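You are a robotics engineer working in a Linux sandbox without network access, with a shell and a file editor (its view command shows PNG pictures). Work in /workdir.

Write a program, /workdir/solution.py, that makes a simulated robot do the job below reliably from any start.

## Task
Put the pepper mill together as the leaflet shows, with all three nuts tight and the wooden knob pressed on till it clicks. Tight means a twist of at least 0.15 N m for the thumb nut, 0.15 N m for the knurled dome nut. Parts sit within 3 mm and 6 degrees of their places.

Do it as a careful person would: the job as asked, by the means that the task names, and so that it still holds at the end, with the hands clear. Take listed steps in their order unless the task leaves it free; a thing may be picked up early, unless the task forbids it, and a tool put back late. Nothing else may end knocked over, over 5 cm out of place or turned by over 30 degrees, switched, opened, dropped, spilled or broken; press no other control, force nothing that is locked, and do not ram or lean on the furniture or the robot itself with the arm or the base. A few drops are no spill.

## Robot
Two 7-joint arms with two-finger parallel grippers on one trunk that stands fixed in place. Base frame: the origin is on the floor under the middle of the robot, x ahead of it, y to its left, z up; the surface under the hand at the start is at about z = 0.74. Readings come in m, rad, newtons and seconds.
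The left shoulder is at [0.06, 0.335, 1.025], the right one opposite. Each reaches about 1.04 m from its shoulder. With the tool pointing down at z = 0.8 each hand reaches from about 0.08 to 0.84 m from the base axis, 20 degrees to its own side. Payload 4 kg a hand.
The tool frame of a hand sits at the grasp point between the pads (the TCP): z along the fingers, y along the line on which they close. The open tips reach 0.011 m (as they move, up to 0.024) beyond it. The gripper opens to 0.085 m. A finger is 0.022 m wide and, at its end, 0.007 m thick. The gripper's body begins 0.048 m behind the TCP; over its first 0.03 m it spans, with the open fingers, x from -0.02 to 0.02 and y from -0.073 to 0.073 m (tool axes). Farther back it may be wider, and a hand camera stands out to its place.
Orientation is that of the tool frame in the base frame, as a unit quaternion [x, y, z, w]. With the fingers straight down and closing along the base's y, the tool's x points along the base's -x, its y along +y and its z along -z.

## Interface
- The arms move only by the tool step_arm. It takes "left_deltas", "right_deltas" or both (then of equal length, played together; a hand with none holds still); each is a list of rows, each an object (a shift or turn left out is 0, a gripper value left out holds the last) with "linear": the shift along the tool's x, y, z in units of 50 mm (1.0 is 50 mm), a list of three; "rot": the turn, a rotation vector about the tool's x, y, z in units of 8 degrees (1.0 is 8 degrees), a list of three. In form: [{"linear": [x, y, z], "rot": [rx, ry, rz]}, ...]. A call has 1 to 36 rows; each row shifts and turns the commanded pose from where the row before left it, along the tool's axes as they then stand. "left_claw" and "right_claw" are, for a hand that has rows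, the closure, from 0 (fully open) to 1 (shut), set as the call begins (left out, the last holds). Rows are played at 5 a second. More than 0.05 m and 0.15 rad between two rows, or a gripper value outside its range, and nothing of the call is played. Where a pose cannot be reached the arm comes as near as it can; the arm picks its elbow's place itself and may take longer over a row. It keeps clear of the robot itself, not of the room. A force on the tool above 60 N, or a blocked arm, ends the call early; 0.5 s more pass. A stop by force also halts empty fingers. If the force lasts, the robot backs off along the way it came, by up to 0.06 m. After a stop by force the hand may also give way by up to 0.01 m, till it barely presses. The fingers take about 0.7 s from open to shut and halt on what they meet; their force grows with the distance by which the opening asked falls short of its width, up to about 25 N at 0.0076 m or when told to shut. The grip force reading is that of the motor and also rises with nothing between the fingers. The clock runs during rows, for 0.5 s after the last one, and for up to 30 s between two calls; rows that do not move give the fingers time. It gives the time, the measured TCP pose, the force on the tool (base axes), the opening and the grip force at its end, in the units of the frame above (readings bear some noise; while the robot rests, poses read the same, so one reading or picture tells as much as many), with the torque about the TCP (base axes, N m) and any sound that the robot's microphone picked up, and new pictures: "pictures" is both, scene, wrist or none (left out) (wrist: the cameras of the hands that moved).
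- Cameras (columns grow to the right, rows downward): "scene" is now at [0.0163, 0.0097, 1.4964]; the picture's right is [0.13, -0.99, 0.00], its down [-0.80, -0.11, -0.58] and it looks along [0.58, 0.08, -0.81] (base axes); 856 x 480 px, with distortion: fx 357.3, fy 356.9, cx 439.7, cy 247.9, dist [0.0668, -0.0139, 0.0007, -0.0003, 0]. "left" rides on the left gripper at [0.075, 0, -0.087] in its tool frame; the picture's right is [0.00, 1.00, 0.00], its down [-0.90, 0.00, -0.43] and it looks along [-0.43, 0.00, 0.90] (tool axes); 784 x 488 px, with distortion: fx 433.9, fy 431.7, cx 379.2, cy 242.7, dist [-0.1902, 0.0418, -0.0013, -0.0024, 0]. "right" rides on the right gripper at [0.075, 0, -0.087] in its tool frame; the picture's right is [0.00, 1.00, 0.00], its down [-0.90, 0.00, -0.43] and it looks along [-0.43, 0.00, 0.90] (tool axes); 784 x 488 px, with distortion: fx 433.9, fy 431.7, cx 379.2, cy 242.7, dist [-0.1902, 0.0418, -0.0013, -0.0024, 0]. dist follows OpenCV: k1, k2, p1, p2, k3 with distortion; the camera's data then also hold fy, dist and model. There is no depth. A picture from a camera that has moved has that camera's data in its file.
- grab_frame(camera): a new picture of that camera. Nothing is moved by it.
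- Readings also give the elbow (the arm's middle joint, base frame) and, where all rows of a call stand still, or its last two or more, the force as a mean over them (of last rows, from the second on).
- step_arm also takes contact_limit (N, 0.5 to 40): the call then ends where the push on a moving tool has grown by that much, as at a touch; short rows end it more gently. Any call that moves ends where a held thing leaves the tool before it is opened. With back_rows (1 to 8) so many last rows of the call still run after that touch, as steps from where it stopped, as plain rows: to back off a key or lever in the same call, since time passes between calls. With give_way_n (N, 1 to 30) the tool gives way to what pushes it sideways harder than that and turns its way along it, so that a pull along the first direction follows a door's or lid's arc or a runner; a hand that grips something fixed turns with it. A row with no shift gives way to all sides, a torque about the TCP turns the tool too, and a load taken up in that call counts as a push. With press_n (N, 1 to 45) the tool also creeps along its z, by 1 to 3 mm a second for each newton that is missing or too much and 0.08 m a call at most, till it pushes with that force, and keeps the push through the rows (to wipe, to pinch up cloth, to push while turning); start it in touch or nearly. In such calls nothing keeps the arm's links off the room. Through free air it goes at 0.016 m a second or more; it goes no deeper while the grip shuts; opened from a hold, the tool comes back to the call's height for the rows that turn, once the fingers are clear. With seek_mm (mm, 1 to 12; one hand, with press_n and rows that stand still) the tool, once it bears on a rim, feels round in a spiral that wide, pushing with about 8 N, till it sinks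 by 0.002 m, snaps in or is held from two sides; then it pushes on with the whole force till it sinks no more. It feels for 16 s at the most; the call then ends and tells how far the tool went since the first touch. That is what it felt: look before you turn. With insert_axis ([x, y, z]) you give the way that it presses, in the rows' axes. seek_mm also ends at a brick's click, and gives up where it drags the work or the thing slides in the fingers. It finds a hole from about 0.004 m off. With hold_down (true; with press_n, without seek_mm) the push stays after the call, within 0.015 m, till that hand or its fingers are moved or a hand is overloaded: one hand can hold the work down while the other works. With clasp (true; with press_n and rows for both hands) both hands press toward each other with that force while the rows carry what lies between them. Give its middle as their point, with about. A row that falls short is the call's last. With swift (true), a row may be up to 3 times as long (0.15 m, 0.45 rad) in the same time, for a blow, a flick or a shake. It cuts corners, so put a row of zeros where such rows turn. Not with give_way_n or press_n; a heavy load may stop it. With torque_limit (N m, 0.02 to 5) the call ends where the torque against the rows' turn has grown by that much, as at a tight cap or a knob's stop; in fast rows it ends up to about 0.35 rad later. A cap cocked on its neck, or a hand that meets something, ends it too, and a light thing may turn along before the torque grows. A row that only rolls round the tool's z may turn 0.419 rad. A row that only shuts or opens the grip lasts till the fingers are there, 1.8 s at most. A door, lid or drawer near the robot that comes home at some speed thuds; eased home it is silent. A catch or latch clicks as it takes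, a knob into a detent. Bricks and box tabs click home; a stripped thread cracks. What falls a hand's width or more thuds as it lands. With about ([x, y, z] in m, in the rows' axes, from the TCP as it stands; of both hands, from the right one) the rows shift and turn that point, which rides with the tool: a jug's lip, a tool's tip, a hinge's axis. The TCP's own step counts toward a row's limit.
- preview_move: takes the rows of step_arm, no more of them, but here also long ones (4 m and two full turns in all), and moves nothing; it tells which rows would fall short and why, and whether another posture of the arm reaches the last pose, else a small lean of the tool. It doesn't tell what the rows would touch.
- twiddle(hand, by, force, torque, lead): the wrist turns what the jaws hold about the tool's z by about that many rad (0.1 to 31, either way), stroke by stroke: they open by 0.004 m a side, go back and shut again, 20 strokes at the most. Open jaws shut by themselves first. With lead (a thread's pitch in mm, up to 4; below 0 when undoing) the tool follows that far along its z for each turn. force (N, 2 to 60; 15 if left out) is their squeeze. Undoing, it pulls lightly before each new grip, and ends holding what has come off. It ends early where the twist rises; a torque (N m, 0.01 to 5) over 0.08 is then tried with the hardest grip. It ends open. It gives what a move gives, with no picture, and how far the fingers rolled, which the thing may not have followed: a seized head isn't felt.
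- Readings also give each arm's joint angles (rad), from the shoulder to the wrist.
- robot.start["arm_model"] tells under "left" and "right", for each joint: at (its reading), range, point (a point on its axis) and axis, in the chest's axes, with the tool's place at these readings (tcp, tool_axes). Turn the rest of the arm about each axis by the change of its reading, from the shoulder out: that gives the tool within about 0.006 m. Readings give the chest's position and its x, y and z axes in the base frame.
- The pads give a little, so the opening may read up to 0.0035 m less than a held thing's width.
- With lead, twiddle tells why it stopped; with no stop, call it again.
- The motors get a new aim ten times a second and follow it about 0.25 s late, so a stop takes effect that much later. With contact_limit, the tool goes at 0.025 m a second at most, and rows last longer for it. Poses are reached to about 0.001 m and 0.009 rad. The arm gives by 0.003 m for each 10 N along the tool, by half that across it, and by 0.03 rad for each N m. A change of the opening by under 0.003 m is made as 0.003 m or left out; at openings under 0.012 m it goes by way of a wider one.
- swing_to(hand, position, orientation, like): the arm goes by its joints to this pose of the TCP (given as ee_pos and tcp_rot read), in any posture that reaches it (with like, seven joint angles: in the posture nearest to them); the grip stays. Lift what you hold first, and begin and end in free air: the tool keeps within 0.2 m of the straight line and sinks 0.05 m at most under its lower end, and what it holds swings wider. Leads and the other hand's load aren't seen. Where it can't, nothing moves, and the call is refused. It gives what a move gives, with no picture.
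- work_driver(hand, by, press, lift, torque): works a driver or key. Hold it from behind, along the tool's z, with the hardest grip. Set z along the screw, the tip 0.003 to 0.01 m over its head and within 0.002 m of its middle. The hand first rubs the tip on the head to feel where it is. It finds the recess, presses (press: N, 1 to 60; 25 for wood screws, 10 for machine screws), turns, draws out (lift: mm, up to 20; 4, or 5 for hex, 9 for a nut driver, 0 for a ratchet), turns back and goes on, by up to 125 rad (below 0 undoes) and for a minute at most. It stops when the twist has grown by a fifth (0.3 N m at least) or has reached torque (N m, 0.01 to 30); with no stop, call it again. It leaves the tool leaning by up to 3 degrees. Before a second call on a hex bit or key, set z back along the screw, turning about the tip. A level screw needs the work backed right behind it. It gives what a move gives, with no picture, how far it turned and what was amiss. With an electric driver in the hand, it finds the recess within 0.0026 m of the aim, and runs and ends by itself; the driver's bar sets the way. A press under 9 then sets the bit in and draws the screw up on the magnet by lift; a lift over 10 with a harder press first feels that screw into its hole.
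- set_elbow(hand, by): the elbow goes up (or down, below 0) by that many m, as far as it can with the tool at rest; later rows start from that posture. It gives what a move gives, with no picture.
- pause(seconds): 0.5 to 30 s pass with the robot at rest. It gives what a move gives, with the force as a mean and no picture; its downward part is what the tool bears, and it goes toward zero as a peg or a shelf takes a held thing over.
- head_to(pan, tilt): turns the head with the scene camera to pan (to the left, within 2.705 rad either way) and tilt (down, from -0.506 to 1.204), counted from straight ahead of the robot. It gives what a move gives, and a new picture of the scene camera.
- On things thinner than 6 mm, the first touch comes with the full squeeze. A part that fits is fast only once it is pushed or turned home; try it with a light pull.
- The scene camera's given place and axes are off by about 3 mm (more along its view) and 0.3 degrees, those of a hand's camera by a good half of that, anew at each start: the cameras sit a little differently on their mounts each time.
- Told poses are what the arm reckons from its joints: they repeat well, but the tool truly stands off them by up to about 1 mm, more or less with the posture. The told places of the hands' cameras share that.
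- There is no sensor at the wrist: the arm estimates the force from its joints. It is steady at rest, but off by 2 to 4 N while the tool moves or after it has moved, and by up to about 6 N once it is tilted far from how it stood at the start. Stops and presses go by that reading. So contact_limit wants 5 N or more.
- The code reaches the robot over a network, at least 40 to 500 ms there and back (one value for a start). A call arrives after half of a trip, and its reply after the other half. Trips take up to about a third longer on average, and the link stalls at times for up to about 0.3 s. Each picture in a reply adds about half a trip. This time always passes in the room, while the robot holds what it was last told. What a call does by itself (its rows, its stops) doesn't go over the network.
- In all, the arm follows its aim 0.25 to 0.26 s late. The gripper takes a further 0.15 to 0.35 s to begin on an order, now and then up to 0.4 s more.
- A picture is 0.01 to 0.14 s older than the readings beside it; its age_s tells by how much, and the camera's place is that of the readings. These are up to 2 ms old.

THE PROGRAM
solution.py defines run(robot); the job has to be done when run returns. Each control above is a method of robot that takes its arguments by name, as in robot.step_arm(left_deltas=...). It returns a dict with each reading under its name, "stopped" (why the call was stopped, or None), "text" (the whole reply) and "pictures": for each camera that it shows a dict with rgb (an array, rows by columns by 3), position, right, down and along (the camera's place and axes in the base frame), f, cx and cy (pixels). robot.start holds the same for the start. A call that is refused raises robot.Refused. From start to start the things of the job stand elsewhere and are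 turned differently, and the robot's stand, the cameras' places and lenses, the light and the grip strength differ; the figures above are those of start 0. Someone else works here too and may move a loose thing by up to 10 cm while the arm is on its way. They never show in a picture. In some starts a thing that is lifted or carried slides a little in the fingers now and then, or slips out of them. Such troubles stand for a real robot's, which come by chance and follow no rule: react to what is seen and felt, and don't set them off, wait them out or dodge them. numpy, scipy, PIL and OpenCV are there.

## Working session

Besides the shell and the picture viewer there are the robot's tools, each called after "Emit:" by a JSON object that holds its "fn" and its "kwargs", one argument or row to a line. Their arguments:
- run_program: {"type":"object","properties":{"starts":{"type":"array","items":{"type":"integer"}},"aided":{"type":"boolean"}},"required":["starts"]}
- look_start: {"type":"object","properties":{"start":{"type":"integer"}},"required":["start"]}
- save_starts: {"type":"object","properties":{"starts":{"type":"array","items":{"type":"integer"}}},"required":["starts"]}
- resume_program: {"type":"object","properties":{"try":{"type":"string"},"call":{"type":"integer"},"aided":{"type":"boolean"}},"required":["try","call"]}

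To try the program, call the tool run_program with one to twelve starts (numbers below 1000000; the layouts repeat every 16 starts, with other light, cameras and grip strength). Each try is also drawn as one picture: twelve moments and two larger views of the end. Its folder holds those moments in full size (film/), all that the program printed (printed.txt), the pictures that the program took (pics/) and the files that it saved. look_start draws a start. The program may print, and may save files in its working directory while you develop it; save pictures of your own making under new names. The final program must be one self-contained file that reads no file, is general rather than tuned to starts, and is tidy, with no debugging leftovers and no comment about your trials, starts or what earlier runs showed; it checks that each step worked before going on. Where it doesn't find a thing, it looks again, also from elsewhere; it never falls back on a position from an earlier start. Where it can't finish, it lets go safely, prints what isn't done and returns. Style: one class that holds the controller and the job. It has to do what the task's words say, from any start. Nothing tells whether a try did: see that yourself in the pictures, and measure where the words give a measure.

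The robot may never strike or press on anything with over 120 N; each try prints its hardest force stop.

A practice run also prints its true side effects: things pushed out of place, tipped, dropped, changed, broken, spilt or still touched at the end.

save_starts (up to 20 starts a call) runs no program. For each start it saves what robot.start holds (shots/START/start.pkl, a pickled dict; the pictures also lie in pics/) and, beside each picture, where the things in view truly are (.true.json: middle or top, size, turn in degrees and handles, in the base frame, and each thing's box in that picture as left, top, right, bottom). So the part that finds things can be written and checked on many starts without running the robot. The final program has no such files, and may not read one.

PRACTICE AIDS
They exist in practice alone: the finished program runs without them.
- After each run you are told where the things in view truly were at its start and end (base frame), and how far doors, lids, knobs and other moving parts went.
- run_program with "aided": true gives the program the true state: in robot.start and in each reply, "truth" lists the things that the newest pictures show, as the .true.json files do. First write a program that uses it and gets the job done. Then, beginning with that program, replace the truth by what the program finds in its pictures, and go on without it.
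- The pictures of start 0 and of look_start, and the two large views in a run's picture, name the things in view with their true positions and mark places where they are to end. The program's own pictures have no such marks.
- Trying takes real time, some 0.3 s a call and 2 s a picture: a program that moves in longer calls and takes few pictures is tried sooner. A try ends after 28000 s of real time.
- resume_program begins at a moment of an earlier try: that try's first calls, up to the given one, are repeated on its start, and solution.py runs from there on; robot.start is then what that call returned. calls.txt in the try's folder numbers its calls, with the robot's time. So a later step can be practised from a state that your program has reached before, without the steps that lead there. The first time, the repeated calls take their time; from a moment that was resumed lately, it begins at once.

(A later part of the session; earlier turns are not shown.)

```bash
cd /workdir && cat src/c_vision.py src/d_search.py
```

```text
# ---------------------------------------------------------------- pictures

def glints(brightness, scale):
    """How strongly a small bright spot stands out near each pixel; scale is in pixels a mm."""
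    sides = [np.round(7 * scale * heading(a)[:2]).astype(int) for a in (0, 45, 90, 135)]
    around = np.max([np.roll(brightness, side, (0, 1)) + np.roll(brightness, -side, (0, 1)) for side in sides], 0)
    return cv2.dilate(brightness - around / 2, cv2.getStructuringElement(cv2.MORPH_ELLIPSE, (int(22 * scale) | 1,) * 2))


def make_view(picture, correction=np.eye(4)):
    """A picture with its camera's pose, its colour gradients and, at half size, its tones and glints."""
    axes = np.stack([picture["right"], picture["down"], picture["along"]], 1)
    told = pose(np.array(picture["position"]) * 1000, Rotation.from_matrix(axes).as_matrix())
    rgb = cv2.GaussianBlur(picture["rgb"].astype(np.float32), (0, 0), 0.9)
    slopes = [cv2.Sobel(rgb, cv2.CV_32F, dx, 1 - dx, scale=1 / 8) for dx in (1, 0)]
    level = cv2.GaussianBlur(rgb.mean(2), (0, 0), 3.0) + 25
    grain = float(np.median(np.linalg.norm(slopes[0][::4, ::4], axis=2)))
    tone = np.log(rgb[::2, ::2] + 6) @ np.float32([[1, 0, 0], [-1, 1, 1], [0, -1, 0]])
    tone = np.dstack([tone, glints(tone[..., 2], picture["f"] / max(150, told[2, 3] - TABLE) / 2)])
    return SimpleNamespace(T=told @ correction, told=told, tone=tone, slopes=slopes, screens=[], responses={},
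                           faint=np.maximum(0.035 * level, 2.2 * grain), size=np.array(rgb.shape[1::-1]),
                           focal=np.array([picture["f"], picture["fy"]]), dist=np.array(picture["dist"]),
                           centre=np.array([picture["cx"], picture["cy"]]))


def project(view, points, camera=None):
    T = view.T if camera is None else camera
    q = (points - T[:3, 3]) @ T[:3, :3]
    depth = np.maximum(q[..., 2], 1e-3)
    x, y = np.clip(q[..., 0] / depth, -2, 2), np.clip(q[..., 1] / depth, -2, 2)
    k1, k2, p1, p2, k3 = view.dist
    rr = x * x + y * y
    gain = 1 + rr * (k1 + rr * (k2 + rr * k3))
    return np.stack([x * gain + 2 * p1 * x * y + p2 * (rr + 2 * x * x),
                     y * gain + 2 * p2 * x * y + p1 * (rr + 2 * y * y)], -1) * view.focal + view.centre


def on_level(view, pixels, z):
    """Where the rays through these pixels meet the height z."""
    flat = (np.reshape(pixels, (-1, 1, 2)) - view.centre) / view.focal
    flat = cv2.undistortPointsIter(flat, np.eye(3), view.dist, None, None, (3, 30, 1e-7))[:, 0]
    rays = np.c_[flat, np.ones(len(flat))] @ view.T[:3, :3].T
    return view.T[:3, 3] + rays * ((z - view.T[2, 3]) / np.minimum(rays[:, 2], -0.05))[:, None]


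def sample(image, pixels):
    pixels = pixels.astype(np.float32)
    return cv2.remap(image, pixels[..., 0], pixels[..., 1], cv2.INTER_LINEAR, borderMode=cv2.BORDER_REPLICATE)


def in_sight(view, points, screens=()):
    """Which points lie in the picture with none of the (shape, pose) screens before them."""
    pixels = project(view, points)
    seen = ((pixels > 3) & (pixels < view.size - 4)).all(1) & ((points - view.T[:3, 3]) @ view.T[:3, 2] > 20)
    for s, T in [*view.screens, *screens]:
        back = inverse(T)
        if seen.any():
            seen[seen] = ~blocked(s, carry(back, points[seen]), carry(back, view.T[:3, 3]))
    return seen


def outline(view, s, T, screens=(), most=400):
    """The shape's edge samples that show in the view: their indices and weights."""
    eye = carry(inverse(T), view.T[:3, 3])
    sight = unit(eye - s.edges[:, 0])
    first, second = (sight * s.edges[:, 2]).sum(1), (sight * s.edges[:, 3]).sum(1)
    rim = first * second < 0
    crease = (first > 0) & (second > 0) & ((s.edges[:, 2] * s.edges[:, 3]).sum(1) < 0.7)
    length = np.linalg.norm(np.cross(sight, s.edges[:, 1]), axis=1)
    index = np.flatnonzero((rim | crease) & (length > 0.25))
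    index = index[np.linspace(0, len(index) - 1, min(len(index), 2 * most)).astype(int)]
    lifted = s.edges[index, 0] + 0.3 * unit(s.edges[index, 2] + s.edges[index, 3]) + 0.5 * sight[index]
    index = index[in_sight(view, carry(T, lifted), [(s, T), *screens])]
    index = index[np.linspace(0, len(index) - 1, min(len(index), most)).astype(int)]
    return index, np.where(rim[index], 1.0, 0.5) * length[index]


def in_picture(view, T, edges):
    """Pixels and normals of edge samples."""
    pixels = project(view, carry(T, edges[:, 0]))
    along = unit(project(view, carry(T, edges[:, 0] + 0.1 * edges[:, 1])) - pixels)
    return pixels, along[:, ::-1] * [1, -1]


def nearest_edges(view, pixels, normals, reach):
    """Along each normal: how far off the likeliest edge lies, and how clear it is (0 to 1)."""
    offsets = np.arange(-np.ceil(reach) - 1, np.ceil(reach) + 1.1, 0.5)
    track = pixels[:, None] + offsets[:, None] * normals[:, None]
    gx, gy = (sample(g, track) for g in view.slopes)
    nx, ny = normals[:, :1, None], normals[:, 1:, None]
    across, askew = np.linalg.norm(gx * nx + gy * ny, axis=2), np.linalg.norm(gy * nx - gx * ny, axis=2)
    ratio = np.maximum(across - askew, 0) / sample(view.faint, track)
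    clarity = (ratio ** 2 / (1 + ratio ** 2))[:, 2:-2]
    before, here, after = across[:, :-4], across[:, 2:-2], across[:, 4:]
    clarity *= (here >= across[:, 1:-3]) & (here > across[:, 3:-1])
    rows = np.arange(len(pixels))
    best = (clarity * np.exp(-(offsets[2:-2] / reach) ** 2)).argmax(1)
    a, b, c = before[rows, best], here[rows, best], after[rows, best]
    return offsets[2 + best] + np.clip(0.5 * (c - a) / np.maximum(2 * b - a - c, 1e-6), -0.5, 0.5), clarity[rows, best]


def support(views, s, T, screens=(), slack=1.2):
    """The share of the shape's edges that the views bear out."""
    found = total = 0.0
    for view in views:
        index, weights = outline(view, s, T, screens)
        if len(index):
            offsets, clarity = nearest_edges(view, *in_picture(view, T, s.edges[index]), 2.0)
            found += (weights * clarity * np.exp(-0.5 * (offsets / slack) ** 2)).sum()
            total += weights.sum()
    return found / max(total, 12.0)


def nudged(T, x, pivot=(0, 0, 0)):
    """The pose shifted by x[:3] and turned about the pivot by x[3:6], in its own axes."""
    return T @ pose(x[:3] + pivot) @ turn(x[3:6]) @ pose(np.negative(pivot))


def adjust(views, layout, spread, reaches=(6, 4, 2.5, 1.5, 1.5), screens=()):
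    """Finds the parameters x for which the shapes' edges best meet those in the views.

    layout(x) gives the (shape, pose) pairs and each view's camera pose; x is expected
    within spread of zero. Returns x and its remaining uncertainty.
    """
    spread = np.asarray(spread, float)
    x, information = np.zeros(len(spread)), np.eye(len(spread))
    for reach in reaches:
        things, cameras = layout(x)
        matches = []
        for v, view in enumerate(views):
            view = SimpleNamespace(**{**vars(view), "T": cameras[v]})
            for k, (s, T) in enumerate(things):
                index, weights = outline(view, s, T, [*screens, *things[:k], *things[k + 1:]])
                if len(index):
                    pixels, normals = in_picture(view, T, s.edges[index])
                    offsets, clarity = nearest_edges(view, pixels, normals, reach)
                    matches.append((v, k, index, normals, (pixels * normals).sum(1) + offsets, weights * clarity))
        if not matches:
            break

        def misses(values):
            now, lenses = layout(values)
            return np.concatenate([
                (project(views[v], carry(now[k][1], now[k][0].edges[index, 0]), lenses[v]) * normals).sum(1) - aims
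                for v, k, index, normals, aims, _ in matches])

        trust = np.concatenate([m[-1] for m in matches])
        start = misses(x)
        slopes = np.stack([(misses(x + 0.01 * e) - start) * 100 for e in np.eye(len(x))], 1) * spread
        step = np.zeros(len(x))
        for _ in range(4):
            weights = trust / (1 + ((start + slopes @ step) / (0.4 * reach)) ** 2) ** 2 / max(1.0, reach / 2) ** 2
            information = slopes.T @ (slopes * weights[:, None]) + np.eye(len(x))
            step = -np.linalg.solve(information, slopes.T @ (weights * start) + x / spread)
        x = x + step * spread
    return x, np.sqrt(np.diag(np.linalg.inv(information))) * spread


def refine(views, s, T, spread=(5, 5, 5, 10, 10, 10), reaches=(6, 4, 2.5, 1.5, 1.5), screens=()):
    cameras = [view.T for view in views]
    x, _ = adjust(views, lambda x: ([(s, nudged(T, x, s.middle))], cameras), spread, reaches, screens)
    return nudged(T, x, s.middle)


def edge_maps(view, slack):
    """For each of eight directions, how clear an edge lies within slack pixels."""
    if slack not in view.responses:
        gx, gy = view.slopes
        xx, xy, yy = (np.einsum("ijk,ijk->ij", a, b) for a, b in ((gx, gx), (gx, gy), (gy, gy)))
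        maps = []
        for a in np.arange(8) * np.pi / 8:
            c, s = np.float32(np.cos(a)), np.float32(np.sin(a))
            power = np.maximum(c * c * xx + 2 * c * s * xy + s * s * yy, 0)
            across, askew = np.sqrt(power), np.sqrt(np.maximum(xx + yy - power, 0))
            ratio = np.maximum(across - 1.5 * askew, 0) / view.faint
            crest = across / (cv2.dilate(across, np.ones((3, 3))) + 1e-3)
            clarity = (ratio ** 2 / (1 + ratio ** 2) * crest ** 2).astype(np.float32)
            if slack > 1:
                clarity = cv2.dilate(clarity, cv2.getStructuringElement(cv2.MORPH_ELLIPSE, (2 * slack - 1,) * 2))
            maps.append((255 * cv2.GaussianBlur(clarity, (0, 0), 0.7 * slack)).astype(np.uint8))
        view.responses[slack] = np.pad(np.stack(maps), ((0, 0), (1, 1), (1, 1)))
    return view.responses[slack]


def grid(spans, pitch):
    axes = [np.arange(-int(span / pitch), int(span / pitch) + 1) * pitch for span in spans]
    return np.stack(np.meshgrid(*axes), -1).reshape(-1, len(spans))


def sweep(views, s, T, offsets, slack=2, screens=(), most=90):
    """How well the shape's edges meet those in the views when it is moved by each of the offsets."""
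    found, total = np.zeros(len(offsets)), 0.0
    middle = carry(T, s.middle)
    for view in views:
        index, weights = outline(view, s, T, screens, most)
        if len(index) < 6:
            continue
        maps = edge_maps(view, slack)
        pixels, normals = in_picture(view, T, s.edges[index])
        ways = np.round(np.arctan2(normals[:, 1], normals[:, 0]) * 8 / np.pi).astype(int) % 8
        slides = np.round(project(view, middle + offsets) - project(view, middle)).astype(int)
        _, first, where = np.unique(slides @ [1, 100000], return_index=True, return_inverse=True)
        u, v = (np.clip(np.round(pixels[:, k]).astype(int) + slides[first, k:k + 1] + 1, 0, view.size[k] + 1)
                for k in (0, 1))
        found += (maps[ways, v, u] @ weights)[where] / 255
        total += weights.sum()
    return found / max(total, 12.0)


# ---------------------------------------------------------------- finding things

CELL, STOREY = 2.5, 4.0
WIDE = (8, 6, 4, 2.5, 1.5, 1.5)
FROM_ABOVE = SimpleNamespace(T=shift(z=3000) @ turn(X * 180), focal=np.ones(2), centre=np.full(2, 10.0),
                             size=np.full(2, 21), dist=np.zeros(5), screens=[])


def table_tones(view):
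    """The colours of the picture where it shows the height of the table top, sorted from grey to yellow."""
    points = np.c_[grid((350, 600), 12) + (600, 50), np.full(59 * 101, TABLE)]
    points = points[in_sight(view, points)]
    if len(points) < 20:
        return view.tone[::8, ::8].reshape(-1, 4)
    tones = sample(view.tone, project(view, points)[None] / 2)[0]
    return tones[tones[:, 1].argsort()]


def balance(view, tint):
    """Makes the view's colours relative to the table top, whose hue in this camera is the tint."""
    tones = table_tones(view)
    whiteness = np.clip((tint[1] - tones[:, 1]) / 0.25, 0, 1)
    view.tone = view.tone - np.float32([*tint, np.percentile(tones[:, 2] - 0.32 * whiteness, 60), 0])


def likeness(tones, kind):
    mean, spread = np.float32(PAINTS[PAINT_OF[kind]])
    colour = np.exp(-0.5 * (((tones[..., :3] - mean) / spread) ** 2).sum(-1))
    if kind == "dome":
        return colour * np.clip(tones[..., 3] / 0.4, 0.3, 1) ** 2
    return 0.3 + 0.7 * colour if kind == "drawer" else colour


def facing(view, s, T, screens=(), most=120):
    """Points of the shape's skin that face the camera and show in the view."""
    eye = carry(inverse(T), view.T[:3, 3])
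    skin = s.skin[(unit(eye - s.skin[:, 0]) * s.skin[:, 1]).sum(1) > 0.45]
    skin = skin[np.linspace(0, len(skin) - 1, min(len(skin), most)).astype(int)]
    points = carry(T, skin[:, 0] + 0.4 * skin[:, 1])
    return points[in_sight(view, points, [(s, T), *screens])]


def paint(views, kind, s, T, screens=()):
    """How well the colours where the shape would show agree with those of a kind."""
    matches = []
    for view in views:
        points = facing(view, s, T, screens)
        if len(points):
            matches.append(likeness(sample(view.tone, project(view, points)[None] / 2)[0], kind))
    return float(np.concatenate(matches).mean()) if matches else 0.0


def merit(views, kind, T, screens=()):
    """How sure it is that a thing of this kind lies at T."""
    s = SHAPES[kind]
    score = support(views, s, T, screens) * min(1.0, 1.5 * paint(views, kind, s, T, screens)) ** 0.7
    if kind == "drawer":
        score *= 0.6 + 0.4 * min(1.0, 2.5 * paint(views, "nut", block(-4, 4, -18.2, -12, 13, 23.2), T, [(s, T)]))
    return score


@lru_cache(maxsize=None)
def stances(kind):
    """The ways a thing may rest on level ground: its pose, and its outline and skin as seen from above.

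    The outline is given in cells, heights and directions, the skin in cells and heights.
    """
    s, found = SHAPES[kind], []
    for tilt in TILTS.get(kind, ANY_TILT):
        T = turn(Y * tilt) @ pose(-s.middle)
        points = carry(T, s.skin[:, 0])
        T = moved(T, -Z * points[:, 2].min())
        index, weights = outline(FROM_ABOVE, s, T)
        weights *= carry(T, s.edges[index, 0])[:, 2] < 140
        even = (np.arange(48) + 0.5) / 48
        edges = s.edges[index[np.searchsorted(np.cumsum(weights), even * weights.sum())]]
        skin = facing(FROM_ABOVE, s, T, most=400)
        skin = skin[skin[:, 2] < 140]
        skin = skin[(even[1::3] * len(skin)).astype(int)]
        first, span = YAWS.get(kind, (0, 360 if tilt % 180 else PERIOD.get(kind, 0)))
        count = max(1, round(np.radians(span) * np.hypot(*points.T[:2]).max() / (2 * CELL)))
        for yaw in first + np.arange(count) * span / count:
            R = turn(Z * yaw)
            runs = edges[:, 1] @ (R @ T)[:3, :3].T
            ways = np.round(np.arctan2(runs[:, 1], runs[:, 0]) * 8 / np.pi) % 8
            scale = (CELL, CELL, STOREY)
            found.append(SimpleNamespace(
                T=R @ T, group=(tilt, yaw // 90 if kind in PERIOD else 0), skin=np.round(carry(R, skin) / scale).astype(int),
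                edges=np.round(np.c_[carry(R @ T, edges[:, 0]) / scale, ways]).astype(int)))
    return found


def level_edges(view, distance):
    """For each pixel: how clear a level edge of each bearing shows, and how much the pixel counts."""
    maps = edge_maps(view, int(np.clip(round(2.0 * view.focal[0] / distance), 2, 5)))[:, 1:-1, 1:-1]
    columns, rows = view.size // 8
    pixels = np.stack(np.meshgrid(np.arange(columns), np.arange(rows)), -1).reshape(-1, 2) * 8.0 + 3.5
    points = on_level(view, pixels, TABLE + 10)
    here, size = project(view, points), tuple(view.size)
    turned = []
    for a in np.arange(8) * 22.5:
        run = project(view, points + heading(a)) - here
        ways = np.round(np.arctan2(run[:, 1], run[:, 0]) * 8 / np.pi + 4).astype(int) % 8
        ways = cv2.resize(ways.astype(np.uint8).reshape(rows, columns), size, interpolation=cv2.INTER_NEAREST)
        turned.append(np.take_along_axis(maps, ways[None], 0)[0])
    rays = view.T[:3, 3] - points
    worth = in_sight(view, points) * unit(rays)[:, 2] ** 2 * view.focal[0] / np.linalg.norm(rays, axis=1)
    worth = cv2.erode(np.float32(worth).reshape(rows, columns), np.ones((3, 3)))
    return np.stack(turned[:4], -1), np.stack(turned[4:], -1), cv2.resize(worth, size)


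def evidence(views, centre, spans):
    """A grid of cells round the centre, and a function that tells for one storey above the table
    what the views agree on there: edges of each bearing, and the colour."""
    xs, ys = (c + np.arange(-round(span / CELL), round(span / CELL) + 1) * CELL for c, span in zip(centre, spans))
    sources = [(view, *level_edges(view, view.T[2, 3] - TABLE)) for view in views]

    @lru_cache(maxsize=None)
    def storey(k):
        points = np.stack(np.broadcast_arrays(xs[:, None], ys, TABLE + STOREY * k), -1).astype(np.float32)
        edges, tones = (np.zeros((len(xs), len(ys), depth), np.float32) for depth in (8, 4))
        total = np.full((len(xs), len(ys), 1), 1e-3, np.float32)
        for view, first, second, worth in sources:
            pixels = project(view, points)
            inside = ((pixels > 0) & (pixels < view.size - 1)).all(-1)
            weight = (sample(worth, pixels) * inside)[..., None]
            edges += weight * np.concatenate([sample(first, pixels), sample(second, pixels)], -1)
            tones += weight * sample(view.tone, pixels / 2)
            total += weight
        return np.moveaxis(edges / (total + 0.15), -1, 0).astype(np.uint8, order="C"), tones / total

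    return SimpleNamespace(xs=xs, ys=ys, storey=storey, views=views)


def added(layers, shifts):
    """The sum of maps, each read at an offset in cells."""
    total = np.zeros(layers[0].shape, np.uint16)
    rows, columns = total.shape
    for layer, (i, j) in zip(layers, shifts):
        if abs(i) < rows and abs(j) < columns:
            total[max(0, -i):rows - max(0, i), max(0, -j):columns - max(0, j)] += \
                layer[max(0, i):rows + min(0, i), max(0, j):columns + min(0, j)]
    return total


def proposals(field, kind, floors, places, keep):
    """Likely poses of a thing in the field: the best few stances at each of the best places."""
    colour = lru_cache(maxsize=None)(lambda k: (255 * likeness(field.storey(k)[1], kind)).astype(np.uint8))
    best = {}
    for floor in floors:
        base = round((floor - TABLE) / STOREY)
        for stance in stances(kind):
            edges = added([field.storey(base + k)[0][way] for _, _, k, way in stance.edges], stance.edges[:, :2])
            skin = added([colour(base + k) for k in stance.skin[:, 2]], stance.skin[:, :2])
            score = edges * np.sqrt(skin, dtype=np.float32)
            top, which, poses = best.setdefault(stance.group, (0 * score, np.zeros(score.shape, np.int16), []))
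            which[score > top] = len(poses)
            np.maximum(top, score, out=top)
            poses.append(moved(stance.T, Z * floor))
    overall = np.max([top for top, _, _ in best.values()], 0)
    apart = max(6, int(np.ptp(SHAPES[kind].skin[:, 0, :2], axis=0).min() * 0.6 / CELL))
    for _ in range(places):
        i, j = np.unravel_index(overall.argmax(), overall.shape)
        overall[max(0, i - apart):i + apart + 1, max(0, j - apart):j + apart + 1] = 0
        near, choices = (slice(max(0, i - 4), i + 5), slice(max(0, j - 4), j + 5)), []
        for (tilt, _), (top, which, poses) in best.items():
            a, b = np.unravel_index(top[near].argmax(), top[near].shape)
            spot = (field.xs[near[0]][a], field.ys[near[1]][b], 0)
            choices.append((top[near][a, b] * (1.15 if tilt == 0 else 1), moved(poses[which[near][a, b]], spot)))
        yield [T for _, T in sorted(choices, key=lambda choice: -choice[0])[:keep]]


def settled(views, kind, T, screens=()):
    """The pose near T that fits the views best, and its merit."""
    s = SHAPES[kind]
    sharpness = [len(facing(view, s, T, screens, 30)) * view.focal[0] / norm(view.T[:3, 3] - T[:3, 3])
                 for view in views]
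    views = [views[k] for k in np.argsort(sharpness)[::-1][:4] if sharpness[k] > 0.2 * max(sharpness)]
    spin = 8 if kind in PERIOD or kind == "dome" else 0.01
    trials = []
    for start in [T, T @ turn(Z * 22.5)] if kind == "dome" else [T]:
        if abs(T[2, 2]) > 0.999:
            P = refine(views, s, start, (5, 5, 2, 0.05, 0.05, spin), WIDE, screens)
            trials.append((merit(views, kind, P, screens), P))
        if kind not in YAWS and kind != "board":
            P = refine(views, s, start, (5, 5, 4, 12, 12, spin), WIDE, screens)
            trials.append((0.9 * merit(views, kind, P, screens), P))
    return max(trials, key=lambda trial: trial[0])


def search(field, kind, places, keep):
    """Where a thing of this kind may lie: (merit, pose) pairs, the best first."""
    found = [max((settled(field.views, kind, T) for T in poses), key=lambda entry: entry[0])
             for poses in proposals(field, kind, FLOORS.get(kind, (TABLE, BOARD)), places, keep)]
    return sorted(found, key=lambda entry: -entry[0])


def upright_shaft(views, near):
    """The shaft where it stands in its holder near this point: its merit and pose."""
    s, offsets = SHAPES["shaft"], grid((16, 16, 0), 1.0)
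    T = pose((*near[:2], BOARD))
    T = moved(T, offsets[sweep(views, joined(s, HOLDER), T, offsets, 2).argmax()])
    screens = [(HOLDER, T)]
    T = refine(views, s, T, (2, 2, 1, 1.5, 1.5, 0.01), (3, 2, 1.5), screens)
    return merit(views, "shaft", T, screens), T


def overlap(first, A, second, B):
    """Whether a good part of either thing lies within the other's bounds."""
    if "ribs" in (first, second) and {first, second} & {"bridge", "crank"}:
        return False
    for s, t, T in ((SHAPES[first], SHAPES[second], inverse(B) @ A), (SHAPES[second], SHAPES[first], inverse(A) @ B)):
        inside = abs(carry(T, s.skin[::7, 0]) - t.middle) < np.ptp(t.skin[:, 0], axis=0) / 2 + 1
        if inside.all(1).mean() > 0.12:
            return True
    return False


def regained(views, s, T, offsets, turns, pivot, screens):
    """T, or a shifted and turned pose that fits the views clearly better."""
    trials = []
    for vector in turns:
        P = pose(pivot) @ turn(vector) @ pose(-pivot) @ T
        doubt = 0.15 * np.minimum(1, np.linalg.norm(offsets, axis=1) / 5 + norm(vector) / 6)
        scores = sweep(views, s, P, offsets, 3, screens, 150) * (1 - doubt)
        trials.append((scores.max(), moved(P, offsets[scores.argmax()])))
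    return max(trials, key=lambda trial: trial[0])[1]


def clutter(field, known):
    """Points over the large coloured things in the field that are none of the known ones."""
    strange = np.uint8(abs(field.storey(6)[1][..., 0]) > 0.25)
    count, labels = cv2.connectedComponents(cv2.morphologyEx(strange, cv2.MORPH_OPEN, np.ones((15, 15))))
    found = [np.zeros((0, 3))]
    for label in range(1, count):
        i, j = np.nonzero(labels == label)
        points = np.c_[field.xs[i], field.ys[j], np.full(len(i), TABLE + 50)]
        if all(norm(points.mean(0)[:2] - carry(T, SHAPES[kind].middle)[:2]) > 60 for kind, T in known):
            found.append(points)
    return np.concatenate(found)
```

```bash
cd /workdir && cat src/e_plan.py src/k_control.py && cat dev/build.sh dev/rec.py dev/py
```

```text
# ---------------------------------------------------------------- room to move

CORNER, TILE = np.array([100.0, -750.0]), 2.0
MARGINS, MARGIN_COSTS = (1, 2, 4, 7, 12), (50.0, 2.5, 0.8, 0.3, 0.1)


def terrain(points):
    """Height maps of the table with these points on it, grown sideways by each of the margins (in tiles)."""
    heights = np.full((560, 800), TABLE, np.float32)
    np.maximum.at(heights, tiles(points), points[:, 2])
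    maps = []
    for ring in range(1, MARGINS[-1] + 1):
        heights = cv2.dilate(heights, cv2.getStructuringElement(cv2.MORPH_RECT if ring % 3 == 1 else cv2.MORPH_CROSS,
                                                                (3, 3)))
        if ring in MARGINS:
            maps.append(heights)
    return np.stack(maps, -1)


def tiles(points):
    index = np.round((points[..., :2] - CORNER) / TILE).astype(int)
    return np.clip(index[..., 0], 0, 559), np.clip(index[..., 1], 0, 799)


def intrusion(ground, body, poses):
    """For each pose and margin, how far the body's points lack their headroom."""
    poses = np.array(poses)
    points = body[:, :3] @ poses[:, :3, :3].transpose(0, 2, 1) + poses[:, None, :3, 3]
    return (ground[tiles(points)] - (points[..., 2] - body[:, 3])[..., None]).max(1)


def crowding(ground, body, poses):
    """A cost for each pose: small where the body comes near things, and large where it would touch them."""
    return np.clip(intrusion(ground, body, poses) / (0.5, 3, 3, 3, 3), 0, 1) @ MARGIN_COSTS


# ---------------------------------------------------------------- grips and steps

# For each kind: its width between the pads; frames whose y is the way the fingers close
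# and whose z is the line of touch; the ends of that line; and the greatest pitch of the tool.
GRIPS = {
    "drawer": (6.8, [shift(-24, 3.2), shift(24, 3.2)], 19, 34, 15),
    "burr": (39.8, [shift()], 17, 30, 150),
    "shaft": (9.9, [shift()], 64, 86, 150),
    "cone": (17.6, [shift()], 27, 42, 150),
    "hopper": (4.6, [shift(0, -34.6, 23) @ turn(X * 20.5)], 2, 18, 30),
    "bridge": (23.9, [shift()], 0, 7.8, 45),
    "nut": (24.2, [shift()], 4, 13.7, 150),
    "bush": (22.8, [shift()], 8.2, 16.6, 150),
    "collar": (33.8, [shift()], 0, 7.6, 60),
    "crank": (22.0, [shift(4)], 0, 7.8, 45),
    "dome": (24.6, [shift()], 1, 12, 150),
    "knob": (30.0, [shift()], 20, 30, 150),
}
SPARE = 14.0
REVERSIBLE = ("burr", "bridge", "collar")
LYING = {"nut": 90, "bush": 90, "dome": 90, "knob": 77, "cone": 96, "shaft": 90}


@lru_cache(maxsize=None)
def grips(kind, steepest):
    """Poses of the tool in the part's frame, each with a cost; the cheapest first."""
    width, frames, low, high, limit = GRIPS[kind]
    touch, limit = np.outer(np.linspace(low, high, 20), Z), min(limit, steepest)
    yaws = (0, 180) if kind in ("drawer", "crank", "hopper") else (0,)
    rolls = (0, -5, 5, -10, 10) if kind in ("drawer", "crank", "bridge") else (0,)
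    found = []
    for pitch in range(-limit, limit + 1, 15):
        R, choices = pointing_down(0, pitch), []
        for across, height in product((0, -5, 5, -9, 9) if pitch else (0,), np.arange(low - 4, high + 4.1, 1.5)):
            tips = placed(R, height * Z + across * R[:3, 0])
            x, _, z = carry(inverse(tips), touch).T
            covered = ((abs(x) < 9) & (z < -1.5) & (z > -34)).mean()
            if covered * (high - low) > 3.5 and abs(across) <= abs(pitch) / 3 and z.min() > -30:
                cost = 1.6 * (1 - covered) + abs(pitch) / 40 + abs(across) / 30 + abs(z.max() + 3) / 30
                choices.append((cost, tips))
        for (cost, tips), F, yaw, roll in product(choices, frames, yaws, rolls):
            G = F @ turn(Z * yaw) @ tips @ turn(X * roll) @ shift(z=-tip_reach(width))
            found.append((cost + abs(roll) / 8, G))
    return sorted(found, key=lambda entry: entry[0])


def fingers(kind):
    """The gripper's points as it stands open round a part, its tips as far out as when shut on it."""
    width = GRIPS[kind][0]
    return gripper_points(width + SPARE) + (0, 0, tip_reach(width) - tip_reach(width + SPARE), 0)


def spins(kind):
    """The turns about its z that leave a part as it is."""
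    return [turn(Z * a) for a in range(0, 360, PERIOD.get(kind, 15))]


def flipped(kind, T):
    return nudged(T, np.array([0, 0, 0, 180, 0, 0]), SHAPES[kind].middle)


def way_out(T):
    """The steepest direction in which the fingers slide off what lies between them."""
    return unit(Z - T[2, 1] * T[:3, 1])


def step(kind, seat, ledges=(), deep=None, on_shaft=False):
    """A part's seat in the case's frame, the heights at which it may catch on its way down,
    and the height that it has to get below."""
    return SimpleNamespace(kind=kind, seat=seat, ledges=ledges, on_shaft=on_shaft, deep=deep or seat[2, 3] + 3.5)


SHAFT_TIP, SQUARE_TOP, SQUARE_FOOT, PIN_TOP = 158.7, 147.3, 139.4, 165.6
STEPS = {
    "drawer": step("drawer", shift(0, -57, 8)),
    "outer burr": step("burr", shift(z=58), (DECK,)),
    "shaft": step("shaft", shift(z=50), (88, 64)),
    "cone burr": step("cone", shift(z=64), (SHAFT_TIP, SQUARE_TOP, SQUARE_FOOT, 88), on_shaft=True),
    "hopper": step("hopper", shift(z=DECK), (SHAFT_TIP, 95, 88)),
    "bridge": step("bridge", shift(z=SHOULDER), (SHAFT_TIP, POST_TOP)),
    "left thumb nut": step("nut", shift(-POST_X, 0, 122.8), (POST_TOP,), POST_TOP - 2.3),
    "right thumb nut": step("nut", shift(POST_X, 0, 122.8), (POST_TOP,), POST_TOP - 2.3),
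    "bush": step("bush", shift(z=114.8), (SHAFT_TIP, SQUARE_TOP, SQUARE_FOOT, 122.8), on_shaft=True),
    "collar": step("collar", shift(z=131.6), (SHAFT_TIP, SQUARE_TOP, SQUARE_FOOT), on_shaft=True),
    "crank": step("crank", shift(z=139.6), (SHAFT_TIP, SQUARE_TOP), on_shaft=True),
    "dome nut": step("dome", shift(z=147.6), (SHAFT_TIP,), SHAFT_TIP - 2.3, on_shaft=True),
    "knob": step("knob", shift(CRANK_ARM, 0, 147.6), (PIN_TOP,), PIN_TOP - 6),
}
DRAWER_OUT, DRAWER_HALF_IN = shift(0, -176, 10), shift(0, -101, 10)
MOVING = ("shaft", "crank", "knob")


@lru_cache(maxsize=None)
def mill_shape(names):
    """The case with these parts at their seats; those that sit loosely only hide things."""
    pieces = [SHAPES["case"]]
    for name in names:
        s = posed(SHAPES[STEPS[name].kind], STEPS[name].seat)
        firm = STEPS[name].kind in ("burr", "bridge", "nut")
        pieces.append(s if firm else shape(skin=[s.skin], bands=[s.bands], hulls=[s.hulls]))
    return joined(*pieces)


# ---------------------------------------------------------------- the controller and the job

class Trouble(Exception):
    """A step did not work out."""


class MillBuilder:
    """Drives both arms and puts the pepper mill together."""

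    def __init__(self, robot):
        self.robot = robot
        self.state = dict(robot.start)
        self.aim = {hand: self.tool(hand) for hand in HANDS}
        self.mount = {hand: np.eye(4) for hand in HANDS}
        chest = np.array(robot.start["chest position"]) * 1000
        self.shoulder = {hand: chest + np.array(robot.start["arm_model"][hand]["point"][1]) * 1000 for hand in HANDS}
        self.setup()

    # ------------------------------------------------------------ readings

    def note(self, reply):
        self.state.update(reply)
        return reply

    def tool(self, hand):
        return pose(np.array(self.state[hand + "_ee_pos"]) * 1000,
                    Rotation.from_quat(self.state[hand + "_tcp_rot"]).as_matrix())

    def gap(self, hand):
        return self.state[hand + "_finger_gap"] * 1000

    def force(self, hand):
        return np.array(self.state[hand + "_force"])

    def view_of(self, camera, picture):
        view = make_view(picture, self.mount.get(camera, np.eye(4)))
        view.tools = {hand: self.tool(hand) for hand in HANDS}
        view.gaps = {hand: self.gap(hand) for hand in HANDS}
        view.screens = [(gripper(view.gaps[hand]), view.tools[hand]) for hand in HANDS]
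        view.camera = camera
        return view

    def look(self, camera):
        return self.view_of(camera, self.note(self.robot.grab_frame(camera=camera))["pictures"][camera])

    # ------------------------------------------------------------ moving

    def strain(self, hand, T):
        """How awkward the pose is for the arm: 0 is easy, and from 1 on it is out of reach."""
        stretch, bend, roll = posture(hand, self.shoulder[hand], T)
        return max(0.0, (stretch - 670) / 52, (330 - stretch) / 60, (bend - 100) / 13, (35 - bend) / 20,
                   (abs(roll - 180) - 140) / 24)

    def path(self, hand, goals, pace=46.0, turn_pace=8.0):
        """Poses a row apart through the goals; the hand rolls the way its wrist allows."""
        T, poses = self.aim[hand], []
        roll = 180 - np.degrees(self.state[hand + "_joint angles"][6])
        for goal in goals:
            (lean0, yaw0), (lean1, yaw1) = lean_and_yaw(T), lean_and_yaw(goal)
            short, ways = wrapped(yaw1 - yaw0), []
            far = abs(short) > 12 or norm(goal[:2, 3] - T[:2, 3]) > 100 or norm(lean1 - lean0) > 20
            for spin in (short, short - np.copysign(360, short))[:1 + far]:
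                count = max(1, int(np.ceil(max(norm(goal[:3, 3] - T[:3, 3]) / pace,
                                               np.hypot(spin, norm(lean1 - lean0)) / turn_pace))))
                way = [placed(turn(lean0 + t * (lean1 - lean0)) @ pointing_down(yaw0 + t * spin),
                              T[:3, 3] + t * (goal[:3, 3] - T[:3, 3])) for t in np.arange(1, count + 1) / count]
                end = np.unwrap([roll] + [posture(hand, self.shoulder[hand], P)[2] for P in way], period=360)[-1]
                ways.append((abs(end - 180), end, way))
            _, roll, way = min(ways, key=lambda entry: entry[0])
            poses += way
            T = goal
        return poses

    def play(self, paths, openings=None, **options):
        """Runs the hands along their paths; returns the last reply."""
        length = max(map(len, paths.values()))
        for first in range(0, length, 36):
            orders = {}
            for hand, poses in paths.items():
                rows = []
                for i in range(first, min(length, first + 36)):
                    goal = poses[i] if i < len(poses) else self.aim[hand]
                    step = inverse(self.aim[hand]) @ goal
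                    rows.append({"linear": (step[:3, 3] / 50).tolist(), "rot": (turn_vector(step) / 8).tolist()})
                    self.aim[hand] = goal
                orders[hand + "_deltas"] = rows
                if openings and hand in openings:
                    orders[hand + "_claw"] = float(np.clip(1 - openings[hand] / 85, 0, 1))
            reply = self.note(self.robot.step_arm(**orders, **options))
            for hand in paths:
                miss = inverse(self.aim[hand]) @ self.tool(hand)
                if reply["stopped"] or "press_n" in options or norm(miss[:3, 3]) > 4 or norm(turn_vector(miss)) > 2:
                    self.aim[hand] = self.tool(hand)
            if reply["stopped"]:
                break
        return reply

    def go(self, hand, *goals, opening=None, pace=46.0, turn_pace=8.0, **options):
        openings = None if opening is None else {hand: opening}
        return self.play({hand: self.path(hand, goals, pace, turn_pace)}, openings, **options)

    def set_fingers(self, hand, opening):
        return self.play({hand: [self.aim[hand]]}, {hand: opening})

    def calibrate(self, hand, views):
        """Finds how the hand's camera truly sits, from the finger pads in its pictures."""
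        pads, tool = pad_edges(views[0].gaps[hand]), np.eye(4)
        told = inverse(views[0].tools[hand]) @ views[0].told
        own = [SimpleNamespace(**{**vars(view), "T": told, "screens": []}) for view in views]
        sideways = grid((5, 5, 0), 0.2) @ told[:3, :3].T
        trials = [(sum(sweep([view], pads, moved(tool, depth * told[:3, 2]), sideways, 1, most=200) for view in own),
                   depth) for depth in np.arange(-4, 4.1, 0.8)]
        scores, depth = max(trials, key=lambda trial: trial[0].max())
        tool = refine(own, pads, moved(tool, depth * told[:3, 2] + sideways[scores.argmax()]),
                      (2, 2, 2, 0.15, 0.15, 0.15), (2, 1.5, 1.5))
        self.mount[hand] = inverse(told) @ inverse(tool) @ told
        for view in views:
            view.T = view.told @ self.mount[hand]
        return support(own, pads, tool)

#!/bin/bash
# usage: build.sh tail.py [checkpoint.pkl] -> dev solution with recorder
cd /workdir; cat src/[a-y]_*.py dev/rec.py > solution.py
if [ -n "$2" ]; then echo "_CK=_pickle.loads(__import__('base64').b64decode('$(base64 -w0 $2)'))" >> solution.py; else echo "_CK=None" >> solution.py; fi
cat dev/$1 >> solution.py; python3 -c "import ast;ast.parse(open('solution.py').read())"; date


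import pickle as _pickle, time as _time, sys as _sys
class _Recorder:
    def __init__(s, robot):
        s._r = robot; s.start = robot.start; s.Refused = robot.Refused; s.n = 0; s.st = dict(robot.start); s.t0 = _time.time()
        s.log = open('log.txt', 'w'); s._save(robot.start, 'start')
    def _save(s, o, who):
        for c, p in (o.get('pictures') or {}).items():
            q = {k: v for k, v in p.items() if k != 'rgb'}; q['png'] = cv2.imencode('.png', p['rgb'], [16, 3])[1]
            _pickle.dump({'pic': q, 'truth': o.get('truth'), 'who': who, 'st': {k: v for k, v in s.st.items() if k not in ('pictures', 'text', 'truth')}}, open(f'v{s.n:03d}{c[0]}.pkl', 'wb'))
    def __getattr__(s, name):
        def call(**k):
            f = _sys._getframe(1); who = []
            while f and len(who) < 7 and f.f_code.co_name != 'run': who.append(f.f_code.co_name); f = f.f_back
            who = '<'.join(w for w in who if w not in ('play', 'go', 'look', '<lambda>', '<listcomp>', '<genexpr>'))
            s.n += 1
            try: o = getattr(s._r, name)(**k)
            except Exception as e:
                print(s.n, name, who, 'REFUSED', e, file=s.log, flush=True); raise
            s.st.update(o); s._save(o, who)
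            args = {a: (len(b) if a.endswith('deltas') else round(b, 3) if isinstance(b, float) else b) for a, b in k.items()}
            hs = [h for h in ('left', 'right') if h + '_deltas' in k or k.get('hand') == h]
            known = ('ee_pos', 'tcp_rot', 'force', 'moment', 'finger_gap', 'joint angles', 'elbow', 'chest position', 'chest axes', 'head pan, tilt', 'time')
            extra = [l for l in o.get('text', '').split('\n') if not l.split(':')[0].endswith(known) and 'allow a turn' not in l] if name != 'grab_frame' else []
            print(s.n, f"t={s.st['time']} w={_time.time() - s.t0:.0f}", name, who, args, *[f"{h[0]}:{np.round(np.array(s.st[h + '_ee_pos']) * 1000, 1).tolist()} F{s.st[h + '_force']} g{s.st[h + '_finger_gap'] * 1000:.1f}/{s.st[h + '_gripper_force']} q67={s.st[h + '_joint angles'][5:]}" for h in hs], 'STOP ' + str(o['stopped']) if o.get('stopped') else '', *extra, file=s.log, flush=True)
            return o
        return call
#!/bin/bash
cd /workdir/dev; PYTHONPATH=/workdir/dev:$PYTHONPATH exec python3 "$@"
```

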